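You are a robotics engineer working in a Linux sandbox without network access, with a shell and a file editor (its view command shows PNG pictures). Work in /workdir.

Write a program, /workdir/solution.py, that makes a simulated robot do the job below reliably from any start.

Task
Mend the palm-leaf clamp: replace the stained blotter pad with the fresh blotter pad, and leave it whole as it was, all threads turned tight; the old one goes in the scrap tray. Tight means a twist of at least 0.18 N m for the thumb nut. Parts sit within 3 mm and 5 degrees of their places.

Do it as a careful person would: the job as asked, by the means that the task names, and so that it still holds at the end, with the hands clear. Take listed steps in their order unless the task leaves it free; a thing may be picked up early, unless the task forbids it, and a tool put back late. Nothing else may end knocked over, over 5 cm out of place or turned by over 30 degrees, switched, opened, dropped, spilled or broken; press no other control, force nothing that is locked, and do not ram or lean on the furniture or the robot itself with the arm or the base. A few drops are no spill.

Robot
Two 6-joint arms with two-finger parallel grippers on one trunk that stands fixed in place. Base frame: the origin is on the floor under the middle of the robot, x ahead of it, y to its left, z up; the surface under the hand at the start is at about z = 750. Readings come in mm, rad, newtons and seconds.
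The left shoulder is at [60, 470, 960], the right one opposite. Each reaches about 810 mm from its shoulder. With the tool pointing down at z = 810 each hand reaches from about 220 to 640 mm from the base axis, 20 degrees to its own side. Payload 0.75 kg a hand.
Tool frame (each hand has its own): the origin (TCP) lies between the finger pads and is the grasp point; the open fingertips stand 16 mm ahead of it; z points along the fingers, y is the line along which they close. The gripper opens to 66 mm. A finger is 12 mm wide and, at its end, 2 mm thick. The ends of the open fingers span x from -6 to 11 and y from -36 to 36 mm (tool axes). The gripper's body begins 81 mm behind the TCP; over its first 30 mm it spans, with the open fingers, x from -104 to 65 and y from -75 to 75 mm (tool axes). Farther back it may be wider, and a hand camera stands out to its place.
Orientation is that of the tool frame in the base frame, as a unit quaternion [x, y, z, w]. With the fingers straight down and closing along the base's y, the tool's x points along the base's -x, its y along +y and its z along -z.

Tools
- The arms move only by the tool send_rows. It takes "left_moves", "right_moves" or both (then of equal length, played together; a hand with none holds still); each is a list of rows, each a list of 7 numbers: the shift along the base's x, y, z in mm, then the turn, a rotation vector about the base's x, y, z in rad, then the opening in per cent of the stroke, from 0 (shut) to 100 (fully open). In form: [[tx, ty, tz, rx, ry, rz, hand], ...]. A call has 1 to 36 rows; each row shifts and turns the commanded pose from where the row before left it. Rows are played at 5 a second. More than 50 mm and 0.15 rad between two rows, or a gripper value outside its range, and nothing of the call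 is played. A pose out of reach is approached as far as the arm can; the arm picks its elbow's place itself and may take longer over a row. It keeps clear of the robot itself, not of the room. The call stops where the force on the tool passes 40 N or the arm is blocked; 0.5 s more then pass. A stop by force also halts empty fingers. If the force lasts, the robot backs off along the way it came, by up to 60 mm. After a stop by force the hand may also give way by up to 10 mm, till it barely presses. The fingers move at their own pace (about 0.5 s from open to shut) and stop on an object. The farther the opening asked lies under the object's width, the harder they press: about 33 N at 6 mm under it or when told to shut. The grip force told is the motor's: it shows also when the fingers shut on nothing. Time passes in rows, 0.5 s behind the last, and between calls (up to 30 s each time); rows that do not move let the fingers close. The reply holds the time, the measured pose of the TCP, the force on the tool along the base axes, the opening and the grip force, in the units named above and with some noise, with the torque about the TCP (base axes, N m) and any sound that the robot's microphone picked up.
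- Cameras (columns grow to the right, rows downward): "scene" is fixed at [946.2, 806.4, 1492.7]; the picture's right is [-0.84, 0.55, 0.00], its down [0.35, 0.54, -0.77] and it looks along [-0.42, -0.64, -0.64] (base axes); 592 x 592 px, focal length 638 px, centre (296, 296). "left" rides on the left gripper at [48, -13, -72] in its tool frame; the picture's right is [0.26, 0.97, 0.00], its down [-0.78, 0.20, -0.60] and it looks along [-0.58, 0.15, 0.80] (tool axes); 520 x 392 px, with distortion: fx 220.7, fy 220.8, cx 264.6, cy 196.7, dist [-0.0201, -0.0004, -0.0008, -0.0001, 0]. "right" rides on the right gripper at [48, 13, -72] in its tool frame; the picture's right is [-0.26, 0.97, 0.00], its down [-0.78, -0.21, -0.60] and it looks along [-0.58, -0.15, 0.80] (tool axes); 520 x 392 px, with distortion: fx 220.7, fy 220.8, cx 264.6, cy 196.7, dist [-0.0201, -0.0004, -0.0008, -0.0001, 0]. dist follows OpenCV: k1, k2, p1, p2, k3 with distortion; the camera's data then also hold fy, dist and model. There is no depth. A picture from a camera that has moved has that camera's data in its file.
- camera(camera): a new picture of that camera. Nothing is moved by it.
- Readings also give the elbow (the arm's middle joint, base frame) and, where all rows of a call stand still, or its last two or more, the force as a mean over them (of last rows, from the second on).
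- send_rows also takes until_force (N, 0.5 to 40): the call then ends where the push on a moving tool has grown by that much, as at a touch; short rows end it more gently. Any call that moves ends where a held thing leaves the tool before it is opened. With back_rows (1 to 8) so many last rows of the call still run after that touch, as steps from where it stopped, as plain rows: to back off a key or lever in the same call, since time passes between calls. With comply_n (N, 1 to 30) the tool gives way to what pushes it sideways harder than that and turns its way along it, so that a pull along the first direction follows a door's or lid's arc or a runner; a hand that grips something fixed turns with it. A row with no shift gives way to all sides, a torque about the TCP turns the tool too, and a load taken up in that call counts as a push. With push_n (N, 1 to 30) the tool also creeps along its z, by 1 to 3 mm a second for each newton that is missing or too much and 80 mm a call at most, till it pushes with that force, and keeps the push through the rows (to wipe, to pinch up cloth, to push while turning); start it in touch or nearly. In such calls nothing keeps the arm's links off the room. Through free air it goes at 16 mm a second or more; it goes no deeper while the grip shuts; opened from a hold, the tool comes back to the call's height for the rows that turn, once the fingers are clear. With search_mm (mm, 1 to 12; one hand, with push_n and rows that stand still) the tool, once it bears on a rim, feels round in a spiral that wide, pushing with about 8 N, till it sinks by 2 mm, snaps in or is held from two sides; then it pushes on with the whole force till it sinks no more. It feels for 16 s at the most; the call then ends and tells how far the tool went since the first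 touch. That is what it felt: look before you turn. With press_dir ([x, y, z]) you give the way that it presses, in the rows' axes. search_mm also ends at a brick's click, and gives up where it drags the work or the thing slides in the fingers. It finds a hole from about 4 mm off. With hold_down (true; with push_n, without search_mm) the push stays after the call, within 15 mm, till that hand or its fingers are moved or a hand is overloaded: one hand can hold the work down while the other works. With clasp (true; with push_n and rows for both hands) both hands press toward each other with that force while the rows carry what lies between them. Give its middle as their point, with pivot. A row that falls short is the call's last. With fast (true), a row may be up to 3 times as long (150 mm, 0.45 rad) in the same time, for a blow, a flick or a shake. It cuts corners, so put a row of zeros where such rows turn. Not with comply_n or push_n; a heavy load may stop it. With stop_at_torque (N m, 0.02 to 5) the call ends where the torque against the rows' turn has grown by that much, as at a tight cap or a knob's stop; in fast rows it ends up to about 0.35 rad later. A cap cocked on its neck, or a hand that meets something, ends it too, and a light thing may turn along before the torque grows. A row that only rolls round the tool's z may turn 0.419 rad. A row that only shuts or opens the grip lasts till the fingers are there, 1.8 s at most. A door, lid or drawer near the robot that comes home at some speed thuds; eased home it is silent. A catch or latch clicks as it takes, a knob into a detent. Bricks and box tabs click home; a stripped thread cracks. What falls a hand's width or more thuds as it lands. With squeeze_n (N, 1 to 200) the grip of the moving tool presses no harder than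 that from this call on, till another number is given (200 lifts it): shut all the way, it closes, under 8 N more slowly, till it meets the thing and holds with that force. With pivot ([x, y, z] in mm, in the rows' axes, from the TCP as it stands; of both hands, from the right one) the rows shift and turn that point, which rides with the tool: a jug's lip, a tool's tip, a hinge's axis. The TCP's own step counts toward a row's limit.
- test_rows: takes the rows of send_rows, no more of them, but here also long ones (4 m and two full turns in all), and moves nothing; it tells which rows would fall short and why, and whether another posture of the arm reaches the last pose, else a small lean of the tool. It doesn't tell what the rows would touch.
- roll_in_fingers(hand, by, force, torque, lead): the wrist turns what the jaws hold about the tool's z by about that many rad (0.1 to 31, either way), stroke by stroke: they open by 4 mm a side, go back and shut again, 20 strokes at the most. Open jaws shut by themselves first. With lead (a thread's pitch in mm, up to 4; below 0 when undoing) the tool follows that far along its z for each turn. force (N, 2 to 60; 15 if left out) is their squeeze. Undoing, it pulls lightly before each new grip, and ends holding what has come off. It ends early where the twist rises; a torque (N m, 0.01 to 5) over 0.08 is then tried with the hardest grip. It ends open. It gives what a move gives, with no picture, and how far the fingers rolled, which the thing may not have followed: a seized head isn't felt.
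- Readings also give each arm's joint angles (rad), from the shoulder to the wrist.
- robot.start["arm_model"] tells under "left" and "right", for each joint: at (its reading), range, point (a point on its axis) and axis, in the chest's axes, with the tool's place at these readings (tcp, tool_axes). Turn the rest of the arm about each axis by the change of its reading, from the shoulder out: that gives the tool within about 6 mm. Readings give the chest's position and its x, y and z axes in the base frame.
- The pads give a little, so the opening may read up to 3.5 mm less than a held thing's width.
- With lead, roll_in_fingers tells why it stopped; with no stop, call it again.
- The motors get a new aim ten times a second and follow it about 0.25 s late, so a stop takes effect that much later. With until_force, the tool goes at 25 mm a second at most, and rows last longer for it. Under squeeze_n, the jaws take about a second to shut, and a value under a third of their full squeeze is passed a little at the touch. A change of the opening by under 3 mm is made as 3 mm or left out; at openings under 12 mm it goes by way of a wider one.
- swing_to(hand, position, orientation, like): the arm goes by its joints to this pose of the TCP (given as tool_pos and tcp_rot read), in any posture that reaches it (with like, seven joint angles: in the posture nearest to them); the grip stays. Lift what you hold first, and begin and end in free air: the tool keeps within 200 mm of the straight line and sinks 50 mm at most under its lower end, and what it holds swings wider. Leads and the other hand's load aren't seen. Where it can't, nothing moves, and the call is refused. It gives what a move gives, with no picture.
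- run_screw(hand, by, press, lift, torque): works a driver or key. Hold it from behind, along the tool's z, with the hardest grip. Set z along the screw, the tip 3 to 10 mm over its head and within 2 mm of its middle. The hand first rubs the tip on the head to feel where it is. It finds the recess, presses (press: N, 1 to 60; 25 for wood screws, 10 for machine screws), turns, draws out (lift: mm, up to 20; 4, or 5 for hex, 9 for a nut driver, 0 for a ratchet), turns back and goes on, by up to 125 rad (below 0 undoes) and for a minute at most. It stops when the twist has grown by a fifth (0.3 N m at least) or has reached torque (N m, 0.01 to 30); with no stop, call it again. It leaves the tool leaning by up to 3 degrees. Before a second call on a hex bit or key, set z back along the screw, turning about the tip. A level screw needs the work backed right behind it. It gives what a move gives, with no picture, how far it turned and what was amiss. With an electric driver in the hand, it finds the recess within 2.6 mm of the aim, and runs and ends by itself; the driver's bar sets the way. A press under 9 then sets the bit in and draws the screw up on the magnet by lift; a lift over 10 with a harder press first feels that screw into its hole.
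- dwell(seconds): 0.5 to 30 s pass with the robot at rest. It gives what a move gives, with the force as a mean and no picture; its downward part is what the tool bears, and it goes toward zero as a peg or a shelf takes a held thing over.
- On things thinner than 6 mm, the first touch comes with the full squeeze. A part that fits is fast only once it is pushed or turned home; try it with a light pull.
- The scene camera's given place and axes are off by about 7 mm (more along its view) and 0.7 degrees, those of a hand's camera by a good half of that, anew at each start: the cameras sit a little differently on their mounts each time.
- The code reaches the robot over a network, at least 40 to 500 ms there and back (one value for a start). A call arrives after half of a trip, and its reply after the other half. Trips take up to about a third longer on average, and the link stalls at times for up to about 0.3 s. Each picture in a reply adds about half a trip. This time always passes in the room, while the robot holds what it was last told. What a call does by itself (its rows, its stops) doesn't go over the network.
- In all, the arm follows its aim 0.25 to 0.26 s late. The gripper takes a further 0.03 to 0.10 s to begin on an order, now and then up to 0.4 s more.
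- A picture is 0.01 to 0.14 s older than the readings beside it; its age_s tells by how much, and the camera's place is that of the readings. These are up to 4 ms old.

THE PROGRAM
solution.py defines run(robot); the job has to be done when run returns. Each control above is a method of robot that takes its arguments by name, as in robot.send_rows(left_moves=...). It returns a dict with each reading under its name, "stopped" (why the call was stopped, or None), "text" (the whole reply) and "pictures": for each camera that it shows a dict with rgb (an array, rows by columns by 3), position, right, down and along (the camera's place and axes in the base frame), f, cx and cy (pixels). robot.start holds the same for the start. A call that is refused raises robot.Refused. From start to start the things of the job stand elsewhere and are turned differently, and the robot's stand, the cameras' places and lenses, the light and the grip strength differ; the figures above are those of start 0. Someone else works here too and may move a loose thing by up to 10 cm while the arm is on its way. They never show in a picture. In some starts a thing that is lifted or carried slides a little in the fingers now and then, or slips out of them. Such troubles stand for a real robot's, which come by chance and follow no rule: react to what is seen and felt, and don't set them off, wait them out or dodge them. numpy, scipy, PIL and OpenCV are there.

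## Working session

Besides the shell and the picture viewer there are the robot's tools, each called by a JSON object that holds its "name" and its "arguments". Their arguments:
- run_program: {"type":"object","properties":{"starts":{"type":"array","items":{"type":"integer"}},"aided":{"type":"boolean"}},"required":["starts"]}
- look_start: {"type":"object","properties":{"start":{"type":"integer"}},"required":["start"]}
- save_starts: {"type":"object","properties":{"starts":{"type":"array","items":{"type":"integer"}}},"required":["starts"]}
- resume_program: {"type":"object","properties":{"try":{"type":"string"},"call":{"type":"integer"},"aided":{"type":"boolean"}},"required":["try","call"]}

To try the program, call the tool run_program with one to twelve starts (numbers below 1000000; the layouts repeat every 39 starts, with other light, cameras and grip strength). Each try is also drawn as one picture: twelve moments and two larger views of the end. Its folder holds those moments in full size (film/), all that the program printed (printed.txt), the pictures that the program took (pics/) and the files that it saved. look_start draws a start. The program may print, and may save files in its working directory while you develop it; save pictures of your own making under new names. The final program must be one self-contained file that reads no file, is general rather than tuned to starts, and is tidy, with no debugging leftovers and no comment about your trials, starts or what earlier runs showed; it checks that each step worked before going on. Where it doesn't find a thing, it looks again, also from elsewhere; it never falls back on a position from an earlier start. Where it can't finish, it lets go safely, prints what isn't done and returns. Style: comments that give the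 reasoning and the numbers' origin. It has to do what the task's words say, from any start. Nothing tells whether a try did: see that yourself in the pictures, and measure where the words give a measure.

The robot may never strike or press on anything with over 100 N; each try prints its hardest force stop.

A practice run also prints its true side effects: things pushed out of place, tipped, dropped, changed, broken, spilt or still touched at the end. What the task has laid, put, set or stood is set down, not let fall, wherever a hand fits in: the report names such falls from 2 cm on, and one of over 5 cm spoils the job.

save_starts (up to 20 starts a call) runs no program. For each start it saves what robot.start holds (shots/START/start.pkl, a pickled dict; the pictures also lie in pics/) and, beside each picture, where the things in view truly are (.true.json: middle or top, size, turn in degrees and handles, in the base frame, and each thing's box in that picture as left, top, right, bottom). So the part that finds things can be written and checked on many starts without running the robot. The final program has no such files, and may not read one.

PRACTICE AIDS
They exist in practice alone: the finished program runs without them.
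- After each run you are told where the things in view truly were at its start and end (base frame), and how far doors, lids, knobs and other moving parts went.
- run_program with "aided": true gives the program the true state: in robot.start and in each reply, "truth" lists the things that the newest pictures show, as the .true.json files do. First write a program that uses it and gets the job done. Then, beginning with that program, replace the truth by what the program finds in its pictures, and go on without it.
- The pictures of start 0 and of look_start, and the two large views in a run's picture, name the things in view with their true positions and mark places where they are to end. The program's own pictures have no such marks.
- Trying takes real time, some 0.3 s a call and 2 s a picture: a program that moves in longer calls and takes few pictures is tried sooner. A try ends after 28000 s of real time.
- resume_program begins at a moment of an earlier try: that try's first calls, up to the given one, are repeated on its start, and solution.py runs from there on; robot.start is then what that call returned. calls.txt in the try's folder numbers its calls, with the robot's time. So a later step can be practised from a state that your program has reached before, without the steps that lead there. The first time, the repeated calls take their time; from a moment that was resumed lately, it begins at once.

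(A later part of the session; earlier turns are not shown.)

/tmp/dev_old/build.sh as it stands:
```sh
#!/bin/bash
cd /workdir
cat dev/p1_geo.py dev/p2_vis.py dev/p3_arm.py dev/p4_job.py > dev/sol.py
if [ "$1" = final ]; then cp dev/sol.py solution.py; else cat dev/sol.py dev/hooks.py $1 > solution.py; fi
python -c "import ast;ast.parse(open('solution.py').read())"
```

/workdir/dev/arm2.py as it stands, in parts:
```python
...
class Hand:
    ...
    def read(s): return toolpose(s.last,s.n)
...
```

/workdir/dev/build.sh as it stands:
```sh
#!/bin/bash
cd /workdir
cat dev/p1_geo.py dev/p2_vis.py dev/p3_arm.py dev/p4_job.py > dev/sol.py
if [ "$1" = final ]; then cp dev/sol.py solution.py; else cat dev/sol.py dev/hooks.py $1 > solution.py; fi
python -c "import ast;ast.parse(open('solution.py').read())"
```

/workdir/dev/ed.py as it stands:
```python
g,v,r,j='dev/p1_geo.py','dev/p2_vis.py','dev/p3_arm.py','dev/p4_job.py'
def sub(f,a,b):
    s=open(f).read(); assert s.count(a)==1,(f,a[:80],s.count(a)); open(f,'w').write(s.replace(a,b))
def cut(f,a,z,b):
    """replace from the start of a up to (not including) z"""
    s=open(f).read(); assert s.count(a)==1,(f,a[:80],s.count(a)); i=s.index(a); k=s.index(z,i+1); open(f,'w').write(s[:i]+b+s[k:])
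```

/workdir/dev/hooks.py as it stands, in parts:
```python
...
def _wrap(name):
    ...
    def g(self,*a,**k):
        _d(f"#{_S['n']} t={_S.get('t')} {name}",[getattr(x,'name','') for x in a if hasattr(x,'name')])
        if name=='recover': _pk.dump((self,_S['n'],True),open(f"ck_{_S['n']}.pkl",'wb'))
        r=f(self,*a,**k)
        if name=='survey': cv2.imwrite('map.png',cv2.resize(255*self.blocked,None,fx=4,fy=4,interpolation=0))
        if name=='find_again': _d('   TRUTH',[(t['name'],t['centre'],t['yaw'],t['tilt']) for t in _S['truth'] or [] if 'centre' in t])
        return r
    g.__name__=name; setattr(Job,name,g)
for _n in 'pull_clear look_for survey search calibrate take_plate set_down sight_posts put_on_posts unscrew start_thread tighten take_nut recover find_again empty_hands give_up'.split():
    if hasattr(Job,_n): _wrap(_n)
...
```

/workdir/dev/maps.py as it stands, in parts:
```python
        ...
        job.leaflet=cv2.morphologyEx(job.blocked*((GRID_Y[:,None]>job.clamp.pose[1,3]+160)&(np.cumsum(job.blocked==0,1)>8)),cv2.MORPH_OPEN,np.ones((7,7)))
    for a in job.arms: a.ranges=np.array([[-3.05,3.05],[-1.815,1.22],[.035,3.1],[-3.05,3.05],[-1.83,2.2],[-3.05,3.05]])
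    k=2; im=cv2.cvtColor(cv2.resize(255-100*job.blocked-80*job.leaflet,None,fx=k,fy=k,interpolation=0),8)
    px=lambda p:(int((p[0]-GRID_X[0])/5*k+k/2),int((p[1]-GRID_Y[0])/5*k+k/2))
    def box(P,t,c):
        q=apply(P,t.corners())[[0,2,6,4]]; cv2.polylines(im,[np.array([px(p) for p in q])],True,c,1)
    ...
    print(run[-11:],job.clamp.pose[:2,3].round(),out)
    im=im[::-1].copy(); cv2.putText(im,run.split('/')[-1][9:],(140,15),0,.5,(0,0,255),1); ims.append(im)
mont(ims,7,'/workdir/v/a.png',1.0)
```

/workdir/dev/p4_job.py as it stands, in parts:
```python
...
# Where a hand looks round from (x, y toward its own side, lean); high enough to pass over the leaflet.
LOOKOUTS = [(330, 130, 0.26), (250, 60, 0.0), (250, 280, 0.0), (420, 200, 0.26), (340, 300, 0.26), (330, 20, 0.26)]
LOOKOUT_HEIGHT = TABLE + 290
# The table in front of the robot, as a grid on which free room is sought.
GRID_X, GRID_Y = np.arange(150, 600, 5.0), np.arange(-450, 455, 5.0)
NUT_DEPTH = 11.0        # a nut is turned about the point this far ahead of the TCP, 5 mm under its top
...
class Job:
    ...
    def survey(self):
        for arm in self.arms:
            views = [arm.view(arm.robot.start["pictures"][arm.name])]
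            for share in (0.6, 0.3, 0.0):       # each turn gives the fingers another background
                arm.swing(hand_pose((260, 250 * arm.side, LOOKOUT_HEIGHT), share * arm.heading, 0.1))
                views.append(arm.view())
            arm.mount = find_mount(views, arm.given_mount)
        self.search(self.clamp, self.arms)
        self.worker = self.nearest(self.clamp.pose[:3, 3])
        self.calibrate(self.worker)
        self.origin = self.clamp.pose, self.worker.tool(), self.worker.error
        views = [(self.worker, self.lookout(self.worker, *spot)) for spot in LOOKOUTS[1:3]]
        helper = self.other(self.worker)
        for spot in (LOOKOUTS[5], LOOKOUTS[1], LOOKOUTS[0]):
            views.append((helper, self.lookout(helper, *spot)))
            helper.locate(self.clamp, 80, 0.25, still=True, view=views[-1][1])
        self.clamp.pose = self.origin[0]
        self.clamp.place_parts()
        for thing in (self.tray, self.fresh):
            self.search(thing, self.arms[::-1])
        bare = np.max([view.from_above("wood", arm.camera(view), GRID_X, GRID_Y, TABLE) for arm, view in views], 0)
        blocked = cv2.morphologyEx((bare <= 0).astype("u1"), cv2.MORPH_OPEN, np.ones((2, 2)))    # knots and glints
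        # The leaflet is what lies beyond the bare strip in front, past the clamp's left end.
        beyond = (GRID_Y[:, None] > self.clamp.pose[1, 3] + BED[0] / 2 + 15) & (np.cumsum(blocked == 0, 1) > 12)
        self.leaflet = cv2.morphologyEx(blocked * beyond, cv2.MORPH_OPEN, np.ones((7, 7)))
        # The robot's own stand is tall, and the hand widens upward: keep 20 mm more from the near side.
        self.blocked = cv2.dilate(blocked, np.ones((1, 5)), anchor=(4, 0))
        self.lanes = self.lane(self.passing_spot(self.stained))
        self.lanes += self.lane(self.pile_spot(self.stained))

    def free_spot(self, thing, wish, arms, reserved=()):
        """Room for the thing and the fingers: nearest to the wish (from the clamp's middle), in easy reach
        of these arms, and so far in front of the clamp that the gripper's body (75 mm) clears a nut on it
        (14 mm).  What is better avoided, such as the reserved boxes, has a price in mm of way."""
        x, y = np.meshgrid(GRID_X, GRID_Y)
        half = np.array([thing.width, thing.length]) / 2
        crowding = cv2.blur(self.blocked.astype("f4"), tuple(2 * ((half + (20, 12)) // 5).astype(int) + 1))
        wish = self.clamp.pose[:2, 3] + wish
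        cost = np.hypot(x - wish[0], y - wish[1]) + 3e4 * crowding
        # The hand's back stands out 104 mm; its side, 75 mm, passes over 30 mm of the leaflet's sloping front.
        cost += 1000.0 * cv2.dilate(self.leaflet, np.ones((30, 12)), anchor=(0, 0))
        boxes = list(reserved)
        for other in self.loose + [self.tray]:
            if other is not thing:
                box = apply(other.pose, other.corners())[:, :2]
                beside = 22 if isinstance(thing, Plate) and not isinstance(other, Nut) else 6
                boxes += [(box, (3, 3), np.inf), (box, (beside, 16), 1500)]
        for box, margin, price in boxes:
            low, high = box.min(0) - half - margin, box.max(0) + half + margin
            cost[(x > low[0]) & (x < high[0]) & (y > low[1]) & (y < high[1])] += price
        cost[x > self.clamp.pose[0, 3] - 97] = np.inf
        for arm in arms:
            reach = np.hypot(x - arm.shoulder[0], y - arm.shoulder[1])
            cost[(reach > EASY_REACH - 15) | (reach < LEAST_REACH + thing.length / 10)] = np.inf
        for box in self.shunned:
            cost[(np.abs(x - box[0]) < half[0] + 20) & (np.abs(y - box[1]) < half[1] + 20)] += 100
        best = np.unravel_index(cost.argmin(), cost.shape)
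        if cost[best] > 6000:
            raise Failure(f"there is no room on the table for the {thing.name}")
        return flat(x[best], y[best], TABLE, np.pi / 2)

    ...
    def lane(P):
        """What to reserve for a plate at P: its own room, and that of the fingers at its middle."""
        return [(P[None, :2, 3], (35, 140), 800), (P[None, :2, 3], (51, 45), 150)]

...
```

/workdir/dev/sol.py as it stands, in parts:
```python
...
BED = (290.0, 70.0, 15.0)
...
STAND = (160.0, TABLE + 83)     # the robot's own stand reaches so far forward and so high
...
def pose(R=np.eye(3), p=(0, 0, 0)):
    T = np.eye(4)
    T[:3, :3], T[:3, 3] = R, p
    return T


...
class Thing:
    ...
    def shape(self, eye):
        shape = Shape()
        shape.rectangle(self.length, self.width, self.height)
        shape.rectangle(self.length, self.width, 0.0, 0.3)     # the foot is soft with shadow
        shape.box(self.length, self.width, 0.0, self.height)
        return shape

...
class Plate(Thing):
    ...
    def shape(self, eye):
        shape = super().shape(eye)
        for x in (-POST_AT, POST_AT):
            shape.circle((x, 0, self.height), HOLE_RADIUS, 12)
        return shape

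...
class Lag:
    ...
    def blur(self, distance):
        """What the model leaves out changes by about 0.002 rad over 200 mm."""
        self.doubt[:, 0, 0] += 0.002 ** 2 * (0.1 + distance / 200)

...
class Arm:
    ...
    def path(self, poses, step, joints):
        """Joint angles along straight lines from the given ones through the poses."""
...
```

View /workdir/v/a.png

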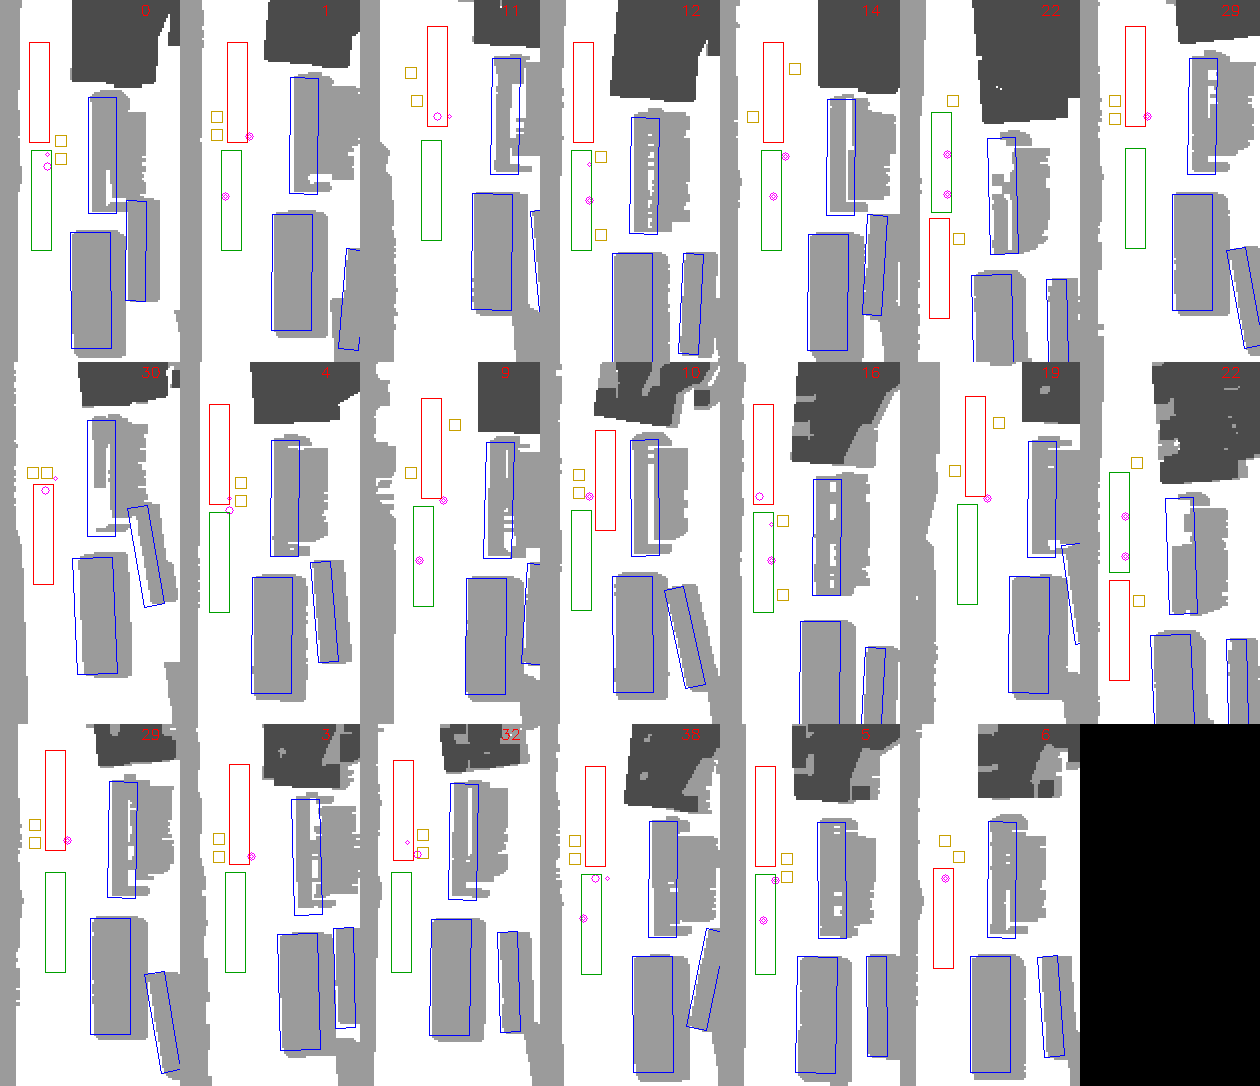

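```bash
cd /workdir && python - <<'E'
import sys; sys.path.insert(0,'dev')
from ed import *
sub(j,'LOOKOUTS = [(330, 130, 0.26), (250, 60, 0.0), (250, 280, 0.0),','LOOKOUTS = [(330, 130, 0.26), (230, 60, 0.0), (230, 280, 0.0),')
sub(j,'GRID_X, GRID_Y = np.arange(150, 600, 5.0)','GRID_X, GRID_Y = np.arange(205, 600, 5.0)')
sub(j,'''for spot in LOOKOUTS[1:3]]''','''for spot in LOOKOUTS[:3]]''')
cut(j,'''        blocked = cv2.morphologyEx((bare''','''        self.lanes = self.lane(self.passing''','''        self.blocked = cv2.morphologyEx((bare <= 0).astype("f4"), cv2.MORPH_OPEN, np.ones((2, 2)))     # knots and glints
        # The leaflet is what lies beyond the bare strip in front, past the clamp's left end.
        beyond = (GRID_Y[:, None] > self.clamp.pose[1, 3] + BED[0] / 2 + 15) & (np.cumsum(self.blocked == 0, 1) > 6)
        self.leaflet = cv2.morphologyEx(self.blocked * beyond, cv2.MORPH_OPEN, np.ones((7, 7)))
''')
cut(j,'''        crowding = cv2.blur(''','''        boxes = list(reserved)''','''        wish = self.clamp.pose[:2, 3] + wish
        cost = np.hypot(x - wish[0], y - wish[1])
        # The hand's side passes over 10 mm of the leaflet's sloping front; at a nut it may lean toward it.
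        hand = (65, 105 if isinstance(thing, Plate) else 150)
        for grid, size, price in ((self.blocked, half + (20, 12), 3e4), (self.leaflet, hand, 4e3)):
            cost += price * cv2.blur(grid, tuple(2 * (np.array(size) // 5).astype(int) + 1), borderType=cv2.BORDER_REPLICATE)
''')
sub(j,'''        cost[x > self.clamp.pose[0, 3] - 97] = np.inf
''','''        cost[(x > self.clamp.pose[0, 3] - 97) | (x < STAND[0] + 80)] = np.inf
''')
sub(j,'''        of these arms, and so far in front of the clamp that the gripper's body (75 mm) clears a nut on it
        (14 mm).  What is better avoided, such as the reserved boxes, has a price in mm of way."""''','''        of these arms, and where the gripper's body (75 mm) clears the robot's stand and a nut on the clamp
        (14 mm).  What is better avoided, such as the reserved boxes, has a price in mm of way."""''')
sub(j,'(35, 140), 800)','(35, 140), 3000)')
sub(j,'''        for box in self.shunned:
            cost[(np.abs(x - box[0]) < half[0] + 20) & (np.abs(y - box[1]) < half[1] + 20)] += 100
''','')
sub(j,'''        boxes = list(reserved)
''','''        boxes = list(reserved) + [(point[None], (20, 20), 100) for point in self.shunned]
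''')
s=open('dev/maps.py').read()
s=s.replace("    for a in job.arms: a.ranges","""    if job.blocked.shape[1]>len(GRID_X):
        b=cv2.erode(job.blocked,np.ones((1,5)),anchor=(0,0)); job.blocked=b[:,11:].astype('f4'); job.leaflet=job.leaflet[:,11:].astype('f4')*job.blocked
    for a in job.arms: a.ranges""").replace("255-100*job.blocked-80*job.leaflet,","(255-100*job.blocked-80*job.leaflet).astype('u1'),").replace('(140,15)','(120,15)')
open('dev/maps.py','w').write(s)
s=open('dev/hooks.py').read()
s=s.replace("255*self.blocked,None","(255*self.blocked).astype('u1'),None").replace("'pull_clear look_for ","'pull_clear look_round stand_up ")
open('dev/hooks.py','w').write(s)
E
dev/build.sh; python dev/maps.py 027 028 | cut -c1-200
```

```text
/027_start0 [403.  64.] [('l', (-137, 1)), ('r', None), (-107, 31), ('l', (-137, -28)), ('r', None), (-107, -13), (-162, 156), (-162, -113)]
/027_start1 [458. 112.] [('l', (-138, -2)), ('r', (-198, -152)), (-218, 47), ('l', (-138, -2)), ('r', (-198, -152)), (-218, 2), (-168, 107), (-183, -162)]
027_start11 [510. 161.] [('l', (-140, -1)), ('r', None), (-235, 108), ('l', (-170, -1)), ('r', None), (-220, 38), (-170, 98), (-185, -186)]
027_start12 [409.  12.] [('l', (-138, 27)), ('r', (-138, -62)), (-108, 42), ('l', None), ('r', (-138, -62)), (-108, -147), (-168, 207), (-168, -62)]
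027_start14 [450.  59.] [('l', (-140, 0)), ('r', (-170, -99)), (-120, 100), ('l', (-140, 0)), ('r', (-170, -99)), (-120, 55), (-170, 160), (-175, -109)]
027_start22 [406. -37.] [('l', (-140, 102)), ('r', (-140, 2)), (-135, 237), ('l', (-140, 102)), ('r', (-140, 2)), (-100, -147), (-165, -182), (-165, 82)]
027_start29 [453. 161.] [('l', (-138, -1)), ('r', None), (-118, 38), ('l', (-138, -6)), ('r', None), (-118, 158), (-168, 98), (-168, -206)]
027_start30 [401. 161.] [('l', (-116, 0)), ('r', None), (-111, -145), ('l', (-116, 0)), ('r', None), (-111, -80), (-146, 74), (-161, -205)]
/027_start4 [409. 111.] [('l', (-139, -1)), ('r', None), (-109, 33), ('l', (-139, -31)), ('r', None), (-109, -11), (-169, 108), (-169, -161)]
/027_start9 [495. 107.] [('l', (-140, -1)), ('r', (-200, -151)), (-120, 188), ('l', (-140, -1)), ('r', (-200, -151)), (-220, 68), (-170, 128), (-190, -141)]
028_start10 [410. 113.] [('l', (-139, 2)), ('r', None), (-159, -2), ('l', (-139, 42)), ('r', None), (-169, 117), (-109, 57), (-169, -157)]
028_start16 [414.  15.] [('l', (-139, 30)), ('r', (-139, -59)), (-109, 35), ('l', (-169, 100)), ('r', (-139, -59)), (-109, -144), (-169, 205), (-169, -64)]
028_start19 [503. 109.] [('l', (-137, 1)), ('r', None), (-117, 191), ('l', (-137, 1)), ('r', None), (-217, 71), (-167, 131), (-187, -138)]
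028_start22 [401. -33.] [('l', (-141, 97)), ('r', (-141, -2)), (-111, 147), ('l', (-141, 97)), ('r', (-141, -2)), (-111, -112), (-161, -187), (-161, 82)]
028_start29 [453. 162.] [('l', (-137, -2)), ('r', None), (-107, 32), ('l', (-137, -32)), ('r', None), (-117, 157), (-167, 97), (-167, -207)]
/028_start3 [465. 119.] [('l', (-140, 1)), ('r', None), (-225, 46), ('l', (-140, 1)), ('r', None), (-225, 1), (-175, 106), (-180, -163)]
028_start32 [407. 157.] [('l', (-141, -2)), ('r', None), (-101, 17), ('l', (-116, -32)), ('r', None), (-101, 147), (-151, 77), (-166, -202)]
028_start38 [455.  63.] [('l', (-140, 1)), ('r', (-200, -98)), (-110, 31), ('l', (-200, 1)), ('r', (-200, -98)), (-110, -13), (-170, 156), (-180, -113)]
/028_start5 [427.  62.] [('l', (-141, -2)), ('r', (-171, -102)), (-111, 47), ('l', (-141, -2)), ('r', (-171, -102)), (-111, 2), (-171, 157), (-171, -112)]
/028_start6 [402.  63.] [('l', (-141, 2)), ('r', None), (-111, 52), ('l', (-141, 2)), ('r', None), (-111, 97), (-161, 157), (-161, -112)]
```

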